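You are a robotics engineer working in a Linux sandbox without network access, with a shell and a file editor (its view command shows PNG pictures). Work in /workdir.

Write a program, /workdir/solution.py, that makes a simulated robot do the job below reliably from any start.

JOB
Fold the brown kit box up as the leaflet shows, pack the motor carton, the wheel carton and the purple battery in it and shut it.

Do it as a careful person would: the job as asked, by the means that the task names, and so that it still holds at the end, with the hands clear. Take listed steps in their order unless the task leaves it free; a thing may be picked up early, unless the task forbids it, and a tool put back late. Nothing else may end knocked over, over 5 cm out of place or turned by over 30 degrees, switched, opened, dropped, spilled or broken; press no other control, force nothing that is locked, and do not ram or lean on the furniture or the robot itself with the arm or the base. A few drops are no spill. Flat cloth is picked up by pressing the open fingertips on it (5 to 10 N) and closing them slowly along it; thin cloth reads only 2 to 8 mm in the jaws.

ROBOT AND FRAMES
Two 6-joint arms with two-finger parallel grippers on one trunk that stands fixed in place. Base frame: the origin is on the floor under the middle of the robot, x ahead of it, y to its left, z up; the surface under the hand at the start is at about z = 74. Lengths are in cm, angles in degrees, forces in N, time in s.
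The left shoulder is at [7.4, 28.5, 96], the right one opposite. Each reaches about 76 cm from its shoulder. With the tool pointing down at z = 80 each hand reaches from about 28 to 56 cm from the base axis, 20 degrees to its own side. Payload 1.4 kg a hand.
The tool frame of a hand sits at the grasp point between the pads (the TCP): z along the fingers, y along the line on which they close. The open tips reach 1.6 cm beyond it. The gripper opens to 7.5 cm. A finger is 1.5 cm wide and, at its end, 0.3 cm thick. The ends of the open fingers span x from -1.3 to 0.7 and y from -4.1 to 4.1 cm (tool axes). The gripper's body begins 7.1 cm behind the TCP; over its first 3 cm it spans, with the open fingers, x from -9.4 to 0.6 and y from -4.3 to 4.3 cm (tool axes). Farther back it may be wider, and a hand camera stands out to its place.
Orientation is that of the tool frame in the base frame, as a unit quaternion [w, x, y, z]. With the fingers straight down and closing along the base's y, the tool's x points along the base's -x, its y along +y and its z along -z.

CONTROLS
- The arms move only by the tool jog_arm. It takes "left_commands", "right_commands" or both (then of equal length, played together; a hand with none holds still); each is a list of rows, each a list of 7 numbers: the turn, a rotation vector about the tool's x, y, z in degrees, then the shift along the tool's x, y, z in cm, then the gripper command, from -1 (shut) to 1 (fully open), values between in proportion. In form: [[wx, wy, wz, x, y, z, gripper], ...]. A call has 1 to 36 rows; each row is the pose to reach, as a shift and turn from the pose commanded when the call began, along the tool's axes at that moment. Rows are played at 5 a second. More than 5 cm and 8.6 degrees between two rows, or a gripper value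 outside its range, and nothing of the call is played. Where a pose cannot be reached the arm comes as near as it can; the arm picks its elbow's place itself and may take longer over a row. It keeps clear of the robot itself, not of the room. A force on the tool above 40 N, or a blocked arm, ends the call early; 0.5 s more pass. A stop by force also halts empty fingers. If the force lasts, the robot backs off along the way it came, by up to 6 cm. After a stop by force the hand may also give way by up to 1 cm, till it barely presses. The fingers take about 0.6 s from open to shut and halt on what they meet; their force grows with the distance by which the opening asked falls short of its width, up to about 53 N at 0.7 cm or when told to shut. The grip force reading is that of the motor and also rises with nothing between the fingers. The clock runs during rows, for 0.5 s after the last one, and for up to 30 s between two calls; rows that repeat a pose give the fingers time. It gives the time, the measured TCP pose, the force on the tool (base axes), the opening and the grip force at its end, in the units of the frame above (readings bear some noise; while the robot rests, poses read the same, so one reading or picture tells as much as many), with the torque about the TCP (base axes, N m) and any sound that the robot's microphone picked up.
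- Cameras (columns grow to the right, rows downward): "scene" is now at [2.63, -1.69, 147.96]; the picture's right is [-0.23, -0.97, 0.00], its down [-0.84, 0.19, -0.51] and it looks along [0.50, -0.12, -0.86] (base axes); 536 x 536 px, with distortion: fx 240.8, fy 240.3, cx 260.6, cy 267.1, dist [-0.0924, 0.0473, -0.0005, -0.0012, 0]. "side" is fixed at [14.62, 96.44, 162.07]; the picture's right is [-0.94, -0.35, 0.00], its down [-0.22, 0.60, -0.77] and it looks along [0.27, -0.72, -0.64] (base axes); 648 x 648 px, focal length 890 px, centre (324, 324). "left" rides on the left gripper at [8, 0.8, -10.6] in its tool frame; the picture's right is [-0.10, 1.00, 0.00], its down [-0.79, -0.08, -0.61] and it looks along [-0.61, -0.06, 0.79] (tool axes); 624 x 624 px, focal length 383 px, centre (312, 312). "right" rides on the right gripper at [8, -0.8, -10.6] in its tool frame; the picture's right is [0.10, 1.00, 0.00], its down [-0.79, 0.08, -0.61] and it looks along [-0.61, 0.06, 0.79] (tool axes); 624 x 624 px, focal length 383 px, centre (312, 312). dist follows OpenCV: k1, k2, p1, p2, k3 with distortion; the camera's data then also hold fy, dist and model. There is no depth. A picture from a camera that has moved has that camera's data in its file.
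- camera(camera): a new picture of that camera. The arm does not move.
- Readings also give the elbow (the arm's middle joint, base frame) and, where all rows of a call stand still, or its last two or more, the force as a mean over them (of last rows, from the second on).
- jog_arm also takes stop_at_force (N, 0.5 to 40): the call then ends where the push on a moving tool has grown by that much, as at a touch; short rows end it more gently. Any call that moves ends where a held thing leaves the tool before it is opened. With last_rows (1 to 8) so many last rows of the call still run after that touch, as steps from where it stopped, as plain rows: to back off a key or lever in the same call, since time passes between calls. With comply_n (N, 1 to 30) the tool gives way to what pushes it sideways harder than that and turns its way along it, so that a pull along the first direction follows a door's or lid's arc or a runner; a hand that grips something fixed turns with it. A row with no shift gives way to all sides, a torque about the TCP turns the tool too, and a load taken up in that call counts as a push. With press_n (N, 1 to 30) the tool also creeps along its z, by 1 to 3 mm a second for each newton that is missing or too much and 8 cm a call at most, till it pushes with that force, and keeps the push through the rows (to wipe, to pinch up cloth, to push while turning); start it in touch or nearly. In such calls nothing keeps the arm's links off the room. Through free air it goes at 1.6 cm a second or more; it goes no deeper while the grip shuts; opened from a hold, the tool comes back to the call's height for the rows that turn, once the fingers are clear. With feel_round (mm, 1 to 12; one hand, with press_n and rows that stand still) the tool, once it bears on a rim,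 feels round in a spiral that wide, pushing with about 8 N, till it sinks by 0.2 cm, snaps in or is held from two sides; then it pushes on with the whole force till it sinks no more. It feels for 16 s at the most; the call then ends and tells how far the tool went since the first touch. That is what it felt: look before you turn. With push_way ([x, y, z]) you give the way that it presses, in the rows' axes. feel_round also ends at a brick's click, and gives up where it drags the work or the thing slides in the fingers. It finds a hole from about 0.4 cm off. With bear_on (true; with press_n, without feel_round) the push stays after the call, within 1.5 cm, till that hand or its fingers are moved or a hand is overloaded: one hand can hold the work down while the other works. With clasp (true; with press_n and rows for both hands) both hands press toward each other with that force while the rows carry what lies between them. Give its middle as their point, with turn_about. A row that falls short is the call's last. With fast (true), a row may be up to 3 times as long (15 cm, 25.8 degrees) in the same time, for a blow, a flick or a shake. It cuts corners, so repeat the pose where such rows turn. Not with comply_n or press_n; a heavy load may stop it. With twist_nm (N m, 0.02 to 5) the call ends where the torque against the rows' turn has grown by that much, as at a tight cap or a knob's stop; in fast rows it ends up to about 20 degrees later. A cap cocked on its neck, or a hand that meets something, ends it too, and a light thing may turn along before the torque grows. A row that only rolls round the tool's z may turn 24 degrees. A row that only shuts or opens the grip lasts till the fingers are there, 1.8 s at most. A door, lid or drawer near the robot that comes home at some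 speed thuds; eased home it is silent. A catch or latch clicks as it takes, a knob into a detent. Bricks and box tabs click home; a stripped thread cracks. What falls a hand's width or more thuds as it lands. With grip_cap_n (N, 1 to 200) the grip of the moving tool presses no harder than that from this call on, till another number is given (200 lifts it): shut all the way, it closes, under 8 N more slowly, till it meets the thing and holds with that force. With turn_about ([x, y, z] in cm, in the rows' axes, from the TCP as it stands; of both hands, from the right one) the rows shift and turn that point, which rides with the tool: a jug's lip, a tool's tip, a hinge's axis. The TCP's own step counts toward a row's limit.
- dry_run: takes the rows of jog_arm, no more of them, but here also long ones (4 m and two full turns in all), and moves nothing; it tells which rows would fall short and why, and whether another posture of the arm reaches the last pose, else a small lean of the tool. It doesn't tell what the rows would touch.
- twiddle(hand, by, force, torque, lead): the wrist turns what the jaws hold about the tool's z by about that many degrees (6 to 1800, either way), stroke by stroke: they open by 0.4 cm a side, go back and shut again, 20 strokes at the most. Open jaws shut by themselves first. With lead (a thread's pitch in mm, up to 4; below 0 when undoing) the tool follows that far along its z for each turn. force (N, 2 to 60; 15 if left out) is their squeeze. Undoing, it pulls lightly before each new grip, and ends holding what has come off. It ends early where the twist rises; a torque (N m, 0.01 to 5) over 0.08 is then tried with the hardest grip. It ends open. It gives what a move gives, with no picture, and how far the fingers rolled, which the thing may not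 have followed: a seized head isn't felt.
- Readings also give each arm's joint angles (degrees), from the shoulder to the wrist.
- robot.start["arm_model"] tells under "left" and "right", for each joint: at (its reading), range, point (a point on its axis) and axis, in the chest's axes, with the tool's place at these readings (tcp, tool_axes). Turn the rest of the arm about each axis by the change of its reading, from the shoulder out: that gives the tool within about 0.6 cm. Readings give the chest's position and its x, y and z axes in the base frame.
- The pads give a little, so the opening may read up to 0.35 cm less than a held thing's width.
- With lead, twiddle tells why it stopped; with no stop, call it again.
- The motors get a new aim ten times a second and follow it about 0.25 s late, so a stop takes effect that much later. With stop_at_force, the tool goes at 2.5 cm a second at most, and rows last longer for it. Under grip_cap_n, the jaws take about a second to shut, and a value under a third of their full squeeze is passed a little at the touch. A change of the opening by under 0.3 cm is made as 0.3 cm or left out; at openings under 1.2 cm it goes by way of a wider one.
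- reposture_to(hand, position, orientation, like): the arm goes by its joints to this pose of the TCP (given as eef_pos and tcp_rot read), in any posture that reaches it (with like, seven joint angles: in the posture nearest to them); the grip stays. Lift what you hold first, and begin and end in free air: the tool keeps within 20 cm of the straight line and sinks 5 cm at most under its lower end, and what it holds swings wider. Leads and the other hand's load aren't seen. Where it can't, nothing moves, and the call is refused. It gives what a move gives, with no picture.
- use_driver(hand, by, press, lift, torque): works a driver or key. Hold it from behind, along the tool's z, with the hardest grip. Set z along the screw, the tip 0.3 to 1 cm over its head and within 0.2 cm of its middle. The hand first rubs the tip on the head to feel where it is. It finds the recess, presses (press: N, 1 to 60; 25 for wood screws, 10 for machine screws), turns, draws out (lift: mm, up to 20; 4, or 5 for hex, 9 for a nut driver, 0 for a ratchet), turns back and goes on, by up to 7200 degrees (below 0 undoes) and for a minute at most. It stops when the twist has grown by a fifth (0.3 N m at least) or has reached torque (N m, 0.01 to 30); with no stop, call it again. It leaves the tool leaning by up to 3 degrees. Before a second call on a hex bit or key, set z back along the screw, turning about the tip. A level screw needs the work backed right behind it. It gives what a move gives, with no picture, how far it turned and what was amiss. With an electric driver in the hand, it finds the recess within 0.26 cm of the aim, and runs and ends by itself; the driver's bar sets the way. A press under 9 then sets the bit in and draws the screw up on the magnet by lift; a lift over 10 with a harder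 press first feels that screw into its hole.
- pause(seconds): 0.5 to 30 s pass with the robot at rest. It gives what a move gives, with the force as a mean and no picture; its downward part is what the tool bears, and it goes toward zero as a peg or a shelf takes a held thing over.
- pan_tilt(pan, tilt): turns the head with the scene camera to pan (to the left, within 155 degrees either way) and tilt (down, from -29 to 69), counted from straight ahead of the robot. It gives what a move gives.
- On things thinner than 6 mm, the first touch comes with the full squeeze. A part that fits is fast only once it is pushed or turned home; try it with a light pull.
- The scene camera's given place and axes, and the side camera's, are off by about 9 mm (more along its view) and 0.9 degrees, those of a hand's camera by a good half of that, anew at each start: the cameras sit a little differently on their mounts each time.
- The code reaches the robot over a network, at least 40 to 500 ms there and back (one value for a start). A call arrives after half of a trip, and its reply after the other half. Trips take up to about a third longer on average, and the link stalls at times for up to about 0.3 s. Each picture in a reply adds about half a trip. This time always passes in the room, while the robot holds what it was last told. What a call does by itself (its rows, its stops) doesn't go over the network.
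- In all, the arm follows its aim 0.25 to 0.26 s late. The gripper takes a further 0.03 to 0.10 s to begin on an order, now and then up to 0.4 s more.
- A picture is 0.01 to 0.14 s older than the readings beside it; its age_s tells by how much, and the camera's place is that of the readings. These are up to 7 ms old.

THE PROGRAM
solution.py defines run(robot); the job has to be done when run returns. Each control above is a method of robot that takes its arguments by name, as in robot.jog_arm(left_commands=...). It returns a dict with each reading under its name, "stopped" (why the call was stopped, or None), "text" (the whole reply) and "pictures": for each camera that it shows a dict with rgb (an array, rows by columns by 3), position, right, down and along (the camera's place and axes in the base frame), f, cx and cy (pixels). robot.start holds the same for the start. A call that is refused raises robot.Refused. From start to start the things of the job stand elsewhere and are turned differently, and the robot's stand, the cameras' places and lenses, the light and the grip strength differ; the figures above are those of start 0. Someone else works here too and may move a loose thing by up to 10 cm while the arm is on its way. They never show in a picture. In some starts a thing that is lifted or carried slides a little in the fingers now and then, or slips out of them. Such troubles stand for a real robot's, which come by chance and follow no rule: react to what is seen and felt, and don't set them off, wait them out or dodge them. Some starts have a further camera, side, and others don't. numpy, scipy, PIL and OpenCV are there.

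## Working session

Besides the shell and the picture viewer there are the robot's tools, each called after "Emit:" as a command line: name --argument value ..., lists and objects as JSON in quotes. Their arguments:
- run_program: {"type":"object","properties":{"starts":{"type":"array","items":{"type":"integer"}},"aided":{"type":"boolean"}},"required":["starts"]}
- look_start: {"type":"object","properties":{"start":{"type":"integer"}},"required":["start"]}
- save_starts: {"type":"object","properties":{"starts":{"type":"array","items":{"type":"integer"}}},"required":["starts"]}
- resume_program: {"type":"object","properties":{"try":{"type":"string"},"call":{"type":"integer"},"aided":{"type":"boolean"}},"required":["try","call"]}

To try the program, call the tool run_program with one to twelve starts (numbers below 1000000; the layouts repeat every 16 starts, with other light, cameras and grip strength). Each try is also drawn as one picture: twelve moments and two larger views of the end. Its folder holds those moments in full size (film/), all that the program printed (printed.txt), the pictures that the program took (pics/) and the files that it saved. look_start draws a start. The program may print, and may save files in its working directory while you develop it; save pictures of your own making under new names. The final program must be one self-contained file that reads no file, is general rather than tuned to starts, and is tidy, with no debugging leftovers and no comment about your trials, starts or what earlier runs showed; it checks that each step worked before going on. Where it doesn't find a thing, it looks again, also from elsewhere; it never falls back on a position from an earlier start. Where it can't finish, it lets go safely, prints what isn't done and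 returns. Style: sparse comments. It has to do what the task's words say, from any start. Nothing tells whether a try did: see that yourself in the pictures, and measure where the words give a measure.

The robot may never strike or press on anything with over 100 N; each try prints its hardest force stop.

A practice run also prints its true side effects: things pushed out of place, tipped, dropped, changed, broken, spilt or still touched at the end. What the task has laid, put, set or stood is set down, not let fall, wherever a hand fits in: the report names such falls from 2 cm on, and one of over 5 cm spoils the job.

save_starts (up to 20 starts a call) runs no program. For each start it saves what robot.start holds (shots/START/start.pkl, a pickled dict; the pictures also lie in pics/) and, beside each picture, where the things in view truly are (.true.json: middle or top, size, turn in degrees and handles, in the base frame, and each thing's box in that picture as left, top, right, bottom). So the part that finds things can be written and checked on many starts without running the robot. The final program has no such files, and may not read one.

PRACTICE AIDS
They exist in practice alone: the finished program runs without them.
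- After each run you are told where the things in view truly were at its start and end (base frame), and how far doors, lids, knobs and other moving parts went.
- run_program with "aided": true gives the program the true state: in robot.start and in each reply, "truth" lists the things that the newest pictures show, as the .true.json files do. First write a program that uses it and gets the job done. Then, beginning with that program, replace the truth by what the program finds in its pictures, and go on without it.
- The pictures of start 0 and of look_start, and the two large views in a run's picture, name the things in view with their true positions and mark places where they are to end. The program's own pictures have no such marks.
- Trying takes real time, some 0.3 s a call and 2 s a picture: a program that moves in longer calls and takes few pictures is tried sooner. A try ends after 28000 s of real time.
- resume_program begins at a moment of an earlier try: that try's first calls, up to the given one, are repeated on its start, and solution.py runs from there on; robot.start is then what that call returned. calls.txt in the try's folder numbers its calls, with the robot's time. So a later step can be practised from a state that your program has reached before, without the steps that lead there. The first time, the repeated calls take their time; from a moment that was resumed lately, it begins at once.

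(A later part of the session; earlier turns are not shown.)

```bash
cd /workdir && cat dev/mock.py | cut -c1-260; grep -A8 '== 13\|== 4' tmp/m.txt | cut -c1-150 | head -24; cat dev/coll.py | cut -c1-200
```

```text
import sys, json, glob, os, runpy, pickle
sys.path.insert(0,'/workdir/dev')
from kin import *
import coll
class Mock:
    body=None
    class Refused(Exception): pass
    def __init__(s, n):
        s.start=pickle.load(open(f'/workdir/shots/{n}/start.pkl','rb'))
        T={}
        for f in glob.glob(f'/workdir/shots/{n}/pics/*.true.json'):
            for t in json.load(open(f))['things']: T[t['name']]=t
        if len(sys.argv)>4: T['brown kit box']['centre'][:2]=map(float,sys.argv[2:4]); T['brown kit box']['yaw']=float(sys.argv[4])
        s.start['truth']=list(T.values()); s.trace=[]; s.near={}
        t=T['blue parts tray']; g=np.array([(a,b,0) for a in np.arange(-5.75,6,.5) for b in np.arange(-12,12.1,.5)])@rot(Z,t['yaw']).T+t['centre']
        far=[67,66,61,60.5,54,70,66,59.5,49,51,58,58.5,62,52,70,68][n%16]
        s.table=dict(edge=[26,27,26.5,22,22,31,30,22,22,22,22,22.3,22,22,29.5,24.5][n%16],end=[-50,-41,-43,-50,-41,-48,-44,-53,-48,-39,-54,-45,-50,-50,-44,-50][n%16],foot=np.where(abs(np.arange(-62,66,.5)-13)<22,far,999.),things=np.vstack([g[:,:2],[(far,y) for
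        s.items=[T[k]['centre'] for k in ('motor carton','wheel carton','purple battery')]
        s.cur=dict(s.start,text='clock: 0'); s.P={h:(np.array(s.start[h+'_eef_pos']),quat_R(s.start[h+'_tcp_rot'])) for h in HANDS}
    def resume(s, body, T):
        s.cur['truth']=[t for t in T.values() if 'name' in t]
        for h,a in body.arm.items(): s.P[h]=fk(h,a.sent); s.put(h,*fk(h,a.q))
    def put(s,h,p,R): s.cur[h+'_eef_pos']=list(p); s.cur[h+'_tcp_rot']=R_quat(R)
    def reposture_to(s,hand,position,orientation):
        s.P[hand]=np.array(position),quat_R(orientation); s.put(hand,*s.P[hand]); return dict(s.cur)
    def jog_arm(s, left_commands=None, right_commands=None, **kw):
        if 'part' not in sys._getframe(3).f_locals: return dict(s.cur)
        part=sys._getframe(3).f_locals['part']; hands=sys._getframe(3).f_locals['hands']; body=sys._getframe(3).f_locals['s']
        f=sys._getframe(3); 
        while f.f_code.co_name in ('play','go','swing','<lambda>','push','land','leave'): f=f.f_back
        for row in part:
            Q={h:(row[hands.index(h)][0],row[hands.index(h)][2]) if h in hands else (body.arm[h].sent,body.arm[h].aim) for h in HANDS}
            A={h:ik(h,Q[h][1].tcp,Q[h][1].R) for h in HANDS}; g={h:Q[h][1].gap for h in HANDS}
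            v=[coll.apart(A['left'],A['right'],*g.values()),coll.apart(Q['left'][0],Q['right'][0],*g.values()),min(min(coll.plate(h,A[h],g[h]),coll.plate(h,Q[h][0],g[h])) for h in HANDS),min(coll.floor(h,A[h],g[h]) for h in HANDS),min(body.arm[h].room(Q[h][1])
            k=f"""{f.f_globals['D'].step}/{f.f_code.co_name}:{f.f_lineno}:{f.f_locals.get("side",f.f_locals.get("name",""))}"""; s.near[k]=np.minimum(s.near.get(k,99),v)
        off=np.max([abs(r[0]-body.arm[h].joints(r[2])) for row in part for h,r in zip(hands,row)],0); s.near[k][5]=min(s.near[k][5],-max(np.linalg.norm(rotvec(fk(h,r[0])[1].T@fk(h,body.arm[h].joints(r[2]))[1])) for h,r in zip(hands,part[-1])))
        if os.environ.get('OFF') and off.max()>9: print(sys._getframe(1).f_globals['D'].calls+1,k,off.round(0),np.max([np.linalg.norm(fk(h,r[0])[0]-fk(h,body.arm[h].joints(r[2]))[0]) for row in part for h,r in zip(hands,row)]).round(1))
        for row in part: s.trace.append({h:(dict(vars(row[hands.index(h)][2])) if h in hands else dict(vars(body.arm[h].aim))) for h in HANDS})
        for h,rows in (('left',left_commands),('right',right_commands)):
            if rows is None: continue
            assert 1<=len(rows)<=36
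            p0,R0=s.P[h]; pp,Rp=p0,R0
            for row in rows:
                R=R0@turned(row[:3]); p=p0+R0@row[3:6]
                k=3 if kw.get('fast') else 1
                assert np.linalg.norm(p-pp)<=5*k and np.linalg.norm(rotvec(R.T@Rp))<=8.6*k, ('row too long',np.linalg.norm(p-pp),np.linalg.norm(rotvec(R.T@Rp)))
                pp,Rp=p,R
            s.P[h]=(p,R); s.put(h,*fk(h,body.arm[h].joints(part[-1][hands.index(h)][2]))); s.cur[h+'_finger_gap']=(rows[-1][6]+1)*3.75 or (f.f_locals['width'] if f.f_code.co_name=='pack' else 0.9 if h=='right' and (f.f_code.co_name=='holding' or s.cur[h+'_fing
        if f.f_code.co_name=='shut_lid' and 'left' in hands and part[-1][hands.index('left')][2].F[2]<-9: s.put('left',*fk('left',body.arm['left'].joints(part[-1][hands.index('left')][2].shifted(-1.5*Z))))
        s.cur['clock']+=len(part)*0.2+0.7
        if f.f_code.co_name=='seat_tabs': body.clicks=2
        return dict(s.cur)
    def camera(s,camera):
        pic=dict(s.start['pictures'][camera]); pic['rgb']=pic['rgb'][:16,:16]
        if camera in HANDS: pic['position']=s.cur[camera+'_eef_pos']+quat_R(s.cur[camera+'_tcp_rot'])@V(7.96,.78*SIDE[camera],-10.67)
        return dict(text='',pictures={camera:pic},truth=s.cur['truth'])
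    def pause(s,seconds): return s.cur
    def pan_tilt(s,**k): return s.cur
if __name__=='__main__':
    os.makedirs(d:=f'/workdir/tmp/mock{sys.argv[1]}',exist_ok=True); os.chdir(d)
    m=Mock(int(sys.argv[1])); runpy.run_path(os.environ.get('SOL','/workdir/solution.py'))['run'](m); pickle.dump(m.trace,open('trace.pkl','wb'))
    bad=[l for l in open('out.txt') if 'FAILED' in l or 'cannot' in l or 'missed' in l or 'no room' in l or 'out of' in l][:3]
    print(bad or 'mock ok', round(m.cur['clock']))
    for k,v in m.near.items():
        if (v<(2,1.5,1,0.5,4,-18,0.5)).any(): print('  near',k,'arms/sent/plate/table/joint/endlag/items',v.round(1))
== 4 mock ok 824
  near drag/drag:1205:  [26.8 26.5  0.6 12.6 11.8 -1.7 10.6]
  near drag/drag:1206:  [26.8 26.4  0.5  5.6 47.9 -7.2 11.6]
  near bend side right/bend_side:1328:right  [11.8 12.6  0.4  2.5 16.3 -7.4 16.8]
  near bend side right/bend_side:1332:right  [11.8 13.2  0.4  2.5 16.3 -0.7 16.8]
  near bend side left/bend_side:1328:left  [22.4 23.   5.8  0.2 17.5 -3.4  5.3]
  near bend side left/bend_side:1332:left  [22.4 23.1  5.7  0.2 17.5 -1.6  5.3]
over 150;over 154;wing place left [39.  6.  0. 10. 97.  0.];wing place right [ 39.   6.  18.   0. 108.   0.];
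== 5 mock ok 851
--
== 13 mock ok 837
  near drag/drag:1205:  [27.6 27.1  0.2 12.6 11.5 -1.7 14.4]
  near drag/drag:1206:  [27.1 26.8  0.   4.6 43.2 -7.3 16.7]
  near start far side/start_far_side:1246:  [  6.    6.    0.6   4.   21.4 -12.7  22.6]
  near bend side right/bend_side:1328:right  [12.  12.6  0.4  2.5 16.3 -7.4 17.3]
  near bend side right/bend_side:1332:right  [12.  12.6  0.4  2.5 16.3 -0.7 17.3]
  near bend side left/bend_side:1328:left  [22.5 23.1  7.3  0.2  8.7 -3.3 10.9]
  near bend side left/bend_side:1332:left  [22.5 23.2  7.2  0.2  8.7 -1.8 10.9]
over 150;over 154;wing place left [38.  6.  0. 10. 97.  0.];wing place right [ 38.   6.  18.   0. 108.   0.];
import numpy as np
from kin import *
_S=[('t',(0,0,0.5),1.0,1),('t',(-1.5,0,-3),1.8,1),('t',(-6,0,-6),2,1),('t',(-1,0,-6),2,1),('t',(-4.4,0,-9),4.5,0),('t',(-4.4,0,-13),3.5,0),('t',(8,0,-11),3,0),('t',(3,0,-11),2,0),('t',(7,0,-14),2,0),
   ('4',(7.4,0,0),3.7,0),('4',(7.4,0,5.5),4.0,0),('4',(0,2,0),4.1,0),('4',(0,-2,0),4.1,0),('4',(3.5,0,4),3.7,0),('f',(-6,0,0),3,0),('f',(-12,0,0),3,0),('f',(-18,0,0),3,0),('f',(-24.5,0,-6),4.5,0)]
_S=[(k,c,r,sg*f) for k,c,r,f in _S for sg in ((1,-1) if f else (1,))]
RAD=np.array([s[2] for s in _S])
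def balls(h,q,gap):
    p,R,(sh,el,j4,w,R4)=fk(h,q,True); R3=R4@rot(Y,-q[3])
    return np.array([p+R@(V(*c)+Y*f*gap/2) if k=='t' else j4+R4@V(*c) if k=='4' else j4+R3@V(*c) for k,c,_,f in _S])
def apart(ql,qr,gl,gr):
    a,b=balls('left',ql,gl),balls('right',qr,gr)
    return (np.linalg.norm(a[:,None]-b[None],axis=2)-RAD[:,None]-RAD[None]).min()
def plate(h,q,gap):
    a=balls(h,q,gap)[:-2]; d=np.maximum(np.maximum(a-(16,45,89.3),V(-20,-45,83)-a),0)
    return (np.linalg.norm(d,axis=1)-RAD[:-2]).min()
def floor(h,q,gap):
    return (balls(h,q,gap)[4:,2]-RAD[4:]).min()-74
def items(q,gap,centres):
    a=balls('right',q,gap); d=np.inf
    for c in centres:
        d=min(d,(np.hypot(np.maximum(np.linalg.norm(a[:,:2]-c[:2],axis=1)-3,0),np.maximum(a[:,2]-77.4,0))-RAD).min())
    return d
```

```bash
cd /workdir && ls && wc -l dev/*.py && cat mk.py mocks.sh s.sh o.sh
```

```text
dev
mk.py
mocks.sh
o.sh
pics
runs
s.sh
shots
show.sh
solution.py
start0
tmp
    17 dev/an1.py
    23 dev/an2.py
   154 dev/base.py
    61 dev/base0.py
   285 dev/body.py
    12 dev/calls.py
    22 dev/coll.py
   178 dev/debug.py
    25 dev/e1.py
    25 dev/e10.py
    29 dev/e11.py
    17 dev/e12.py
     2 dev/e13.py
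    34 dev/e14.py
    38 dev/e15.py
    34 dev/e16.py
    13 dev/e17.py
    40 dev/e18.py
    49 dev/e19.py
    23 dev/e2.py
    51 dev/e20.py
    52 dev/e21.py
    52 dev/e22.py
    41 dev/e23.py
    46 dev/e24.py
    48 dev/e25.py
    59 dev/e26.py
    64 dev/e27.py
    59 dev/e28.py
    51 dev/e29.py
    18 dev/e3.py
    26 dev/e30.py
    62 dev/e31.py
    19 dev/e32.py
     6 dev/e33.py
     6 dev/e34.py
    24 dev/e35.py
    10 dev/e36.py
    17 dev/e37.py
    10 dev/e38.py
    11 dev/e39.py
    34 dev/e4.py
     4 dev/e40.py
     5 dev/e41.py
    17 dev/e42.py
     3 dev/e43.py
     5 dev/e44.py
     3 dev/e45.py
     8 dev/e46.py
     9 dev/e47.py
     6 dev/e48.py
     5 dev/e49.py
    33 dev/e5.py
     5 dev/e50.py
     7 dev/e51.py
     4 dev/e52.py
    12 dev/e53.py
     3 dev/e54.py
     3 dev/e55.py
    19 dev/e56.py
     3 dev/e57.py
    24 dev/e58.py
    20 dev/e59.py
    33 dev/e6.py
    23 dev/e60.py
    15 dev/e61.py
    24 dev/e62.py
     3 dev/e63.py
    10 dev/e64.py
    26 dev/e7.py
    28 dev/e8.py
    34 dev/e9.py
    21 dev/geo.py
    92 dev/item.py
   607 dev/job.py
   104 dev/kin.py
    18 dev/kin_test.py
    61 dev/lib.py
   182 dev/look.py
    93 dev/main.py
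    65 dev/mock.py
    84 dev/model.py
    16 dev/mont.py
    93 dev/pack.py
   168 dev/see.py
   229 dev/sight.py
  4074 total
#!/usr/bin/env python3
# mk.py exp.py [run checkpoint]
import sys, base64, zlib, glob, os, pickle
mods=[m for m in ('kin','model','see','body','sight','look','item','job','pack','main','debug') if os.path.exists(f'/workdir/dev/{m}.py')]
s=''.join(open(f'/workdir/dev/{m}.py').read() for m in mods)+'\n\n'+open(f'/workdir/dev/{sys.argv[1]}.py').read()
if len(sys.argv)>2:
    d=sorted(glob.glob(f'/workdir/runs/{sys.argv[2]}*'))[0]; k=sys.argv[3]; raw=open(f'{d}/cp_{k}.pkl','rb').read() if os.path.exists(f'{d}/cp_{k}.pkl') else pickle.load(open(f'{d}/cps.pkl','rb'))[int(k) if k.isdigit() else k]
    if raw[:1]==b'x': raw=zlib.decompress(raw)
    n=int(d.split('start')[1])
    s+=f'\nSAVED={base64.b64encode(zlib.compress(raw))!r}\nHAS_SIDE={os.path.exists(d+"/pics/000_side.png") or os.path.exists(f"/workdir/shots/{n}/pics/000_side.png")}\n'
    print('resume',os.path.basename(d),pickle.loads(raw)['calls'])
open('/workdir/solution.py','w').write(s)
#!/bin/bash
one() { n=$1; { echo -n "== $n "; OMP_NUM_THREADS=1 OPENBLAS_NUM_THREADS=1 python3 dev/mock.py $n 2>&1 | cut -c1-150; grep -o 'wing place.*\]\|over 1..' tmp/mock$n/out.txt | uniq | tr '\n' ';'; echo; } | sed 's/arms.sent.plate.table.joint.endlag.items//' > tmp/m_$n.txt; }
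export -f one; L=${@:-0 1 2 3 4 5 6 7 8 9 10 11 12 13 14 15}
cp solution.py tmp/sol_mock.py; export SOL=/workdir/tmp/sol_mock.py
echo $L | tr ' ' '\n' | xargs -P 2 -I{} bash -c 'one {}'
for n in $L; do cat tmp/m_$n.txt; done > tmp/m.txt; grep -v '  near' tmp/m.txt | cut -c1-230
#!/usr/bin/env python3
# s.sh RUNPREFIX…: one line per run with the steps, then the unusual lines
import sys,glob,re
for pre in sys.argv[1:]:
  for d in sorted(glob.glob(f'/workdir/runs/{pre}*'),key=lambda d:(d.split('_')[0],int(d.split('start')[1]))):
    try: L=open(d+'/out.txt').read().split('\n')
    except: continue
    steps=[];odd=[]
    for l in L:
        if l.startswith('## '):
            w=l.split('[')[0].split(); steps.append((''.join(x[0] for x in w[2:]) if len(w)>3 else w[2],w[1]))
        elif '!!' in l:
            if 'left the tool' not in l and 'click' not in l: odd.append(l.strip()[:150])
        elif l.startswith('FAILED') or re.match(r'[a-z ]+: ',l): odd.append(f'({steps[-1][1] if steps else 0}) '+l[:150])
        elif 'ERR' in l: odd.append(l[:110])
    seen=set(); out=[]
    for n,c in steps:
        out.append(n+('@'+c if n in seen or n=='sl' or n=='rf' else '')); seen.add(n)
    print(d.split('/')[-1],' '.join(out))
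    for o in odd: print('     ',o)
#!/bin/bash
# o.sh run [from-call] [to-call]: compact log
for d in runs/$1; do echo "=== $d"; grep -v '^left [0-9]\|^right [0-9]\|^scene' $d/out.txt | awk -v a=${2:-0} -v b=${3:-99999} '/^## /{n=$2} n>=a&&n<=b||/^FAILED/' | sed 's/ 0\.[12] y/ y/; s/ t0 |/ |/; s/: box/:/; s/-0\.0 /0 /g; s/\b0\.0\b/0/g; s/, approached as far as the arm can//; s/; the commanded pose.*//' | cut -c1-${W:-190} | head -${N:-70}; done
```

```bash
cd /workdir && cat dev/body.py
```

```text
TABLE = 74.0
OPEN = 7.5
TIP = V(0, 0, 1.6)
SLACK = V(0.26, 1.25, 0.76, 0.71, 0.70, 0.63)  # degrees that friction keeps each joint short of its command
STIFF = V(80, 80, 80, 10, 10, 10)  # N m per radian
BULK = V(1.8, 1.8, 1.8, 1.8, 3, 4.5, 3.5, 3.7, 4, 5, 3.5)
STAND = V(16, 89.3)  # front and top of the plate that the arms stand on
MAST = V(3, 5)  # half depth and half width of the post that bears the head
FLEX = 0.1  # share of a joint's give under load that its reading does not show


class Trouble(Exception):
    pass


class Aim:
    """A true pose of the tool, given by the place p of its point `at`, with the opening and the force to exert there."""
    def __init__(s, p, R, gap=0.0, F=(0, 0, 0), at=TIP):
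        s.p, s.R, s.gap, s.F, s.at = np.array(p, float), R, gap, np.array(F, float), np.array(at, float)

    @property
    def tcp(s):
        return s.p - s.R @ s.at

    def but(s, **changes):
        return Aim(**{**vars(s), **changes})

    def on(s, at):
        return s.but(p=s.tcp + s.R @ at, at=at)

    def shifted(s, *d):
        return s.but(p=s.p + np.ravel(d))

    def eased(s, shift=0.0):
        return s.but(p=s.p + shift, F=np.zeros(3))

    def about(s, point, axis, degrees):
        turn = rot(axis, degrees)
        return s.but(p=point + turn @ (s.p - point), R=turn @ s.R)

    def towards(s, other, t):
        mix = lambda a, b: a + (b - a) * t
        return Aim(mix(s.p, other.p), s.R @ turned(rotvec(s.R.T @ other.R) * t), mix(s.gap, other.gap), mix(s.F, other.F), mix(s.at, other.at))


class Arm:
    """One arm, with the measured errors of its joints and of its camera's mount."""
    def __init__(s, name, reading):
        s.name = name
        s.offset, s.mount, s.blind, s.table = np.zeros(6), np.zeros(6), False, None
        s.slack, s.sag, s.lags = SLACK.copy(), np.zeros(6), []
        s.read(reading)
        s.rest()
        s.lens = s.eye(View(reading['pictures'][name]))[0]

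    def read(s, reading):
        q = ik(s.name, np.array(reading[s.name + '_eef_pos'], float), quat_R(reading[s.name + '_tcp_rot']))
        s.q = np.delete(reading[s.name + '_joint angles'], 2) if q is None else q
        s.gap = reading[s.name + '_finger_gap']

    def rest(s):
        s.sent, s.way, s.unsure = s.q, np.zeros(6), True
        s.aim = Aim(*fk(s.name, s.q + s.offset), s.gap, at=np.zeros(3)).on(TIP)

    def strain(s):
        """Degrees by which the load keeps each joint from its command."""
        return s.sent + s.sag - s.q - s.way * s.slack

    def pose(s):
        return fk(s.name, s.q + s.offset - FLEX * s.strain())

    def place(s, at=None):
        p, R = s.pose()
        return p + R @ (s.aim.at if at is None else at)

    def joints(s, aim):
        q = ik(s.name, aim.tcp, aim.R)
        return None if q is None else q - s.offset

    def room(s, aim):
        """Degrees left to the nearest joint limit."""
        q = s.joints(aim)
        return -99.0 if q is None else min((q - LIMITS[:, 0]).min(), (LIMITS[:, 1] - q).min())

    def margin(s, aim):
        """The room in the joints, or less if camera or wrist come near the robot itself, the leaflet or the wall."""
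        room = s.room(aim)
        if room < 1:
            return room - 50
        balls = s.bulk(aim)
        gaps = np.minimum(*(np.linalg.norm(np.maximum(beyond, 0), axis=1) for beyond in (balls[:, ::2] - STAND, abs(balls[:, :2]) - MAST)))
        if s.table:
            gaps = np.minimum(gaps, s.table.clearance(balls))
        return min(room, 4 * (gaps - BULK).min())

    def free(s, aim, room=6):
        return s.margin(aim) > room

    def bulk(s, aim):
        """The middles of balls with the radii BULK that stand for fingers, camera, gripper, wrist and forearm."""
        p, axes, (_, elbow, bend, wrist, R) = fk(s.name, s.joints(aim), True)
        fingers = [(x, y * aim.gap, z) for x, z in ((-1.5, -3), (-6, -6)) for y in (-0.5, 0.5)]
        hand = p + np.array(fingers + [(8, 0, -11), (-4.4, 0, -9), (-4.4, 0, -13)]) @ axes.T
        return np.vstack([hand, wrist, wrist + 5.5 * R[:, 2], bend, 0.7 * bend + 0.3 * elbow])

    def reachable(s, aim, room=4):
        """The aim, with the fingers tipped outward, upright or inward as far as the arm needs it."""
        axes = np.cross(aim.p - (6, 30 * SIDE[s.name], 0), Z), np.cross(Z, aim.R[:, 2]) + 1e-6, Y
        best = -50, aim
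        for tip, axis in itertools.product(range(25), axes):
            tipped = aim.but(R=rot(axis, tip) @ aim.R)
            margin = s.margin(tipped)
            if margin > room:
                return tipped
            if margin - tip / 8 > best[0]:
                best = margin - tip / 8, tipped
        return best[1]

    def levers(s, q, at):
        J = jacobian(s.name, q + s.offset)
        return 0.573 * J[:3].T + np.cross(J[3:].T, fk(s.name, q + s.offset)[1] @ at / 100)

    def commands(s, aims):
        """Joint commands that reach the aims against friction and press with their force."""
        before, way, out = s.joints(s.aim), s.way, []
        for aim in (s.reachable(a, 1.5) for a in aims):
            if s.room(aim) < 1.0:
                raise Trouble(f'the {s.name} hand cannot reach {aim.p.round(1)}')
            q = s.joints(aim)
            way, before = np.clip(way + (q - before) / 0.15, -1, 1), q
            push = np.degrees(s.levers(q, aim.at) @ aim.F / STIFF) * (1 + FLEX) if aim.F.any() else 0
            out.append((np.clip(q + way * s.slack - s.sag + push, LIMITS[:, 0] + 0.3, LIMITS[:, 1] - 0.3), way, aim))
        return out

    def learn(s):
        """Refits friction and sag from where the arm has come to rest in free air."""
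        s.lags.append((s.way, s.q - s.sent + s.way * SLACK))
        way, lag = map(np.array, zip(*s.lags[-30:]))
        for j in range(6):
            A = np.c_[-way[:, j], np.ones(len(way))] * (abs(way[:, j, None]) > 0.9)
            more, s.sag[j] = np.linalg.solve(A.T @ A + np.diag([0.7, 1.5]), A.T @ lag[:, j])
            s.slack[j] = SLACK[j] + more

    def force(s):
        """The force exerted at the aim's point, from the joints' springs less their friction."""
        torque = STIFF * np.radians(s.strain())
        w = 1 / (STIFF * np.radians(s.slack))
        return np.linalg.lstsq(s.levers(s.q, s.aim.at) * w[:, None], torque * w, rcond=None)[0]

    def eye(s, view):
        """The pose of the view's camera on the tool, by the last readings."""
        p, R = fk(s.name, s.q)
        return R.T @ (view.p - p), R.T @ view.R

    def camera(s, q, eye, offset=None, mount=None):
        p, R = fk(s.name, q + (s.offset if offset is None else offset))
        mount = s.mount if mount is None else mount
        return p + R @ (eye[0] + mount[:3]), R @ turned(mount[3:]) @ eye[1]


class Body:
    def __init__(s, robot):
        s.robot, s.head, s.table, s.clicks = robot, None, None, 0
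        s.arm = {h: Arm(h, robot.start) for h in HANDS}

    def use(s, table):
        s.table = table
        for arm in s.arm.values():
            arm.table = table

    def call(s, control, **arguments):
        try:
            reply = getattr(s.robot, control)(**arguments)
        except s.robot.Refused as why:
            raise Trouble(f'{control} was refused: {why}')
        s.clicks += sum(line.count('click') for line in reply['text'].splitlines() if line.startswith('heard'))
        for arm in s.arm.values():
            if arm.name + '_eef_pos' in reply:
                arm.read(reply)
        return reply

    def settle(s, hand, aim):
        """Goes to the aim through free air, and so learns the commanded pose anew."""
        arm = s.arm[hand]
        before, goal = arm.q, arm.joints(aim)
        if goal is None:
            raise Trouble(f'the {hand} hand cannot reach {aim.p.round(1)}')
        p, R = fk(hand, goal)
        s.call('reposture_to', hand=hand, position=p.tolist(), orientation=R_quat(R))
        arm.sent, arm.way, arm.unsure = goal, np.clip((goal - before) / SLACK, -1, 1), False
        arm.aim = Aim(*arm.pose(), arm.aim.gap, at=np.zeros(3)).on(TIP)

    def recover(s, hands=HANDS):
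        """Draws the hands back from whatever they touch."""
        hands = [h for h in hands if s.arm[h].unsure or s.arm[h].aim.p[2] < TABLE + 19.5]
        rows = {h + '_commands': [[0, 0, 0, 0, 0, -back, min(s.arm[h].gap + 1.5, OPEN) / 3.75 - 1] for back in (0, 0, 2, 4, 6)] for h in hands}
        if rows:
            s.call('jog_arm', **rows, grip_cap_n=200)
        for h in hands:
            arm = s.arm[h]
            for shift in (0, 2, 5), (4, 4, 4), (2, 9, 8):
                arm.rest()
                with contextlib.suppress(Trouble):
                    s.settle(h, arm.reachable(arm.aim.shifted(V(1, SIDE[h], 1) * shift)))
                    break

    def go(s, step=2.0, turn=4.5, rows=1, hold=0, by_joints=False, **options):
        """Moves the named hands together through an aim or a list of aims each."""
        goals = {h: options.pop(h) for h in HANDS if h in options}
        goals = {h: [s.arm[h].aim, *map(s.arm[h].reachable, g if isinstance(g, list) else [g])] for h, g in goals.items()}
        paths = {h: [] for h in goals}
        for k in range(max(map(len, goals.values())) - 1):
            legs = {h: (g[min(k, len(g) - 1)], g[min(k + 1, len(g) - 1)]) for h, g in goals.items()}
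            n = max(max(np.linalg.norm(b.tcp - a.tcp) / step, np.linalg.norm(rotvec(a.R.T @ b.R)) / turn,
                        np.linalg.norm(b.F - a.F) / 2.5, rows) for a, b in legs.values())
            for h, (a, b) in legs.items():
                shares = np.linspace(0, 1, math.ceil(n) + 1)[1:]
                if by_joints:
                    q0, q1 = ik(h, a.tcp, a.R), ik(h, b.tcp, b.R)
                    if q1 is None:
                        raise Trouble(f'the {h} hand cannot reach {b.p.round(1)}')
                    paths[h] += [Aim(*fk(h, q0 + (q1 - q0) * t), b.gap, at=np.zeros(3)).on(b.at) for t in shares]
                else:
                    paths[h] += [a.towards(b, t) for t in shares]
        return s.play({h: p + p[-1:] * hold for h, p in paths.items()}, **options)

    def play(s, paths, **options):
        """Plays the aims row by row. Something sliding out of the fingers ends a call, and the rest is then played."""
        hands = list(paths)
        now, plan = [(s.arm[h].sent,) for h in hands], []
        for k, row in enumerate(zip(*[s.arm[h].commands(paths[h]) for h in hands])):
            poses = [(fk(h, a[0]), fk(h, b[0])) for h, a, b in zip(hands, now, row)]
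            n = math.ceil(max(max(np.linalg.norm(a[0] - b[0]) / 4.6, np.linalg.norm(rotvec(a[1].T @ b[1])) / 8.0, 1) for a, b in poses))
            plan += [(k, [(a[0] + (b[0] - a[0]) * (i + 1) / n, *b[1:]) for a, b in zip(now, row)]) for i in range(n)]
            now = row
        size = math.ceil(len(plan) / math.ceil(len(plan) / 36))
        for first in range(0, len(plan), size):
            numbers, part = zip(*plan[first:first + size])
            commands = {}
            for k, h in enumerate(hands):
                p0, R0 = fk(h, s.arm[h].sent)
                rows = [(*fk(h, row[k][0]), row[k][2].gap) for row in part]
                commands[h + '_commands'] = [[*rotvec(R0.T @ R).tolist(), *(R0.T @ (p - p0)).tolist(), float(np.clip(gap / 3.75 - 1, -1, 1))]
                                             for p, R, gap in rows]
            reply = s.call('jog_arm', **commands, **options)
            for h, last in zip(hands, part[-1]):
                s.arm[h].sent, s.arm[h].way, s.arm[h].aim = last
            if reply['stopped'] or 'out of reach' in reply['text']:
                paths = {h: paths.get(h, [arm.aim] * len(paths[hands[0]])) for h, arm in s.arm.items()}
                for arm in s.arm.values():
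                    arm.rest()
                row = re.search(r'row (\d+)', reply['stopped'] or '')
                if not row or 'left the tool' not in reply['stopped']:
                    raise Trouble(reply['stopped'] or 'a move fell short')
                done = numbers[min(int(row.group(1)), len(part)) - 1]
                return s.play({h: p[done + 1:] or p[-1:] for h, p in paths.items()}, **options)
        return reply

    def swing(s, **goals):
        s.go(step=3.0, turn=5.5, hold=2, by_joints=True, **goals)
        for h in goals:
            arm = s.arm[h]
            if arm.unsure or abs(arm.strain()).max() > 2:
                s.settle(h, arm.aim)
            else:
                arm.learn()

    def view(s, camera):
        """A picture from a camera that has come to rest."""
        arm = s.arm.get(camera)
        for _ in range(5):
            view = cardish(View(s.call('camera', camera=camera)['pictures'][camera]))
            if not arm or np.linalg.norm(arm.eye(view)[0] - arm.lens) < 0.4:
                break
            s.call('pause', seconds=3)
        view.arm, view.blind = arm, np.array(arm.blind if arm else False)
        view.free *= ~view.blind
        if arm:
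            view.q, view.eye = arm.q, arm.eye(view)
            view.p, view.R = arm.camera(view.q, view.eye)
        elif s.head:
            view.p, view.R = s.head
        return view
```

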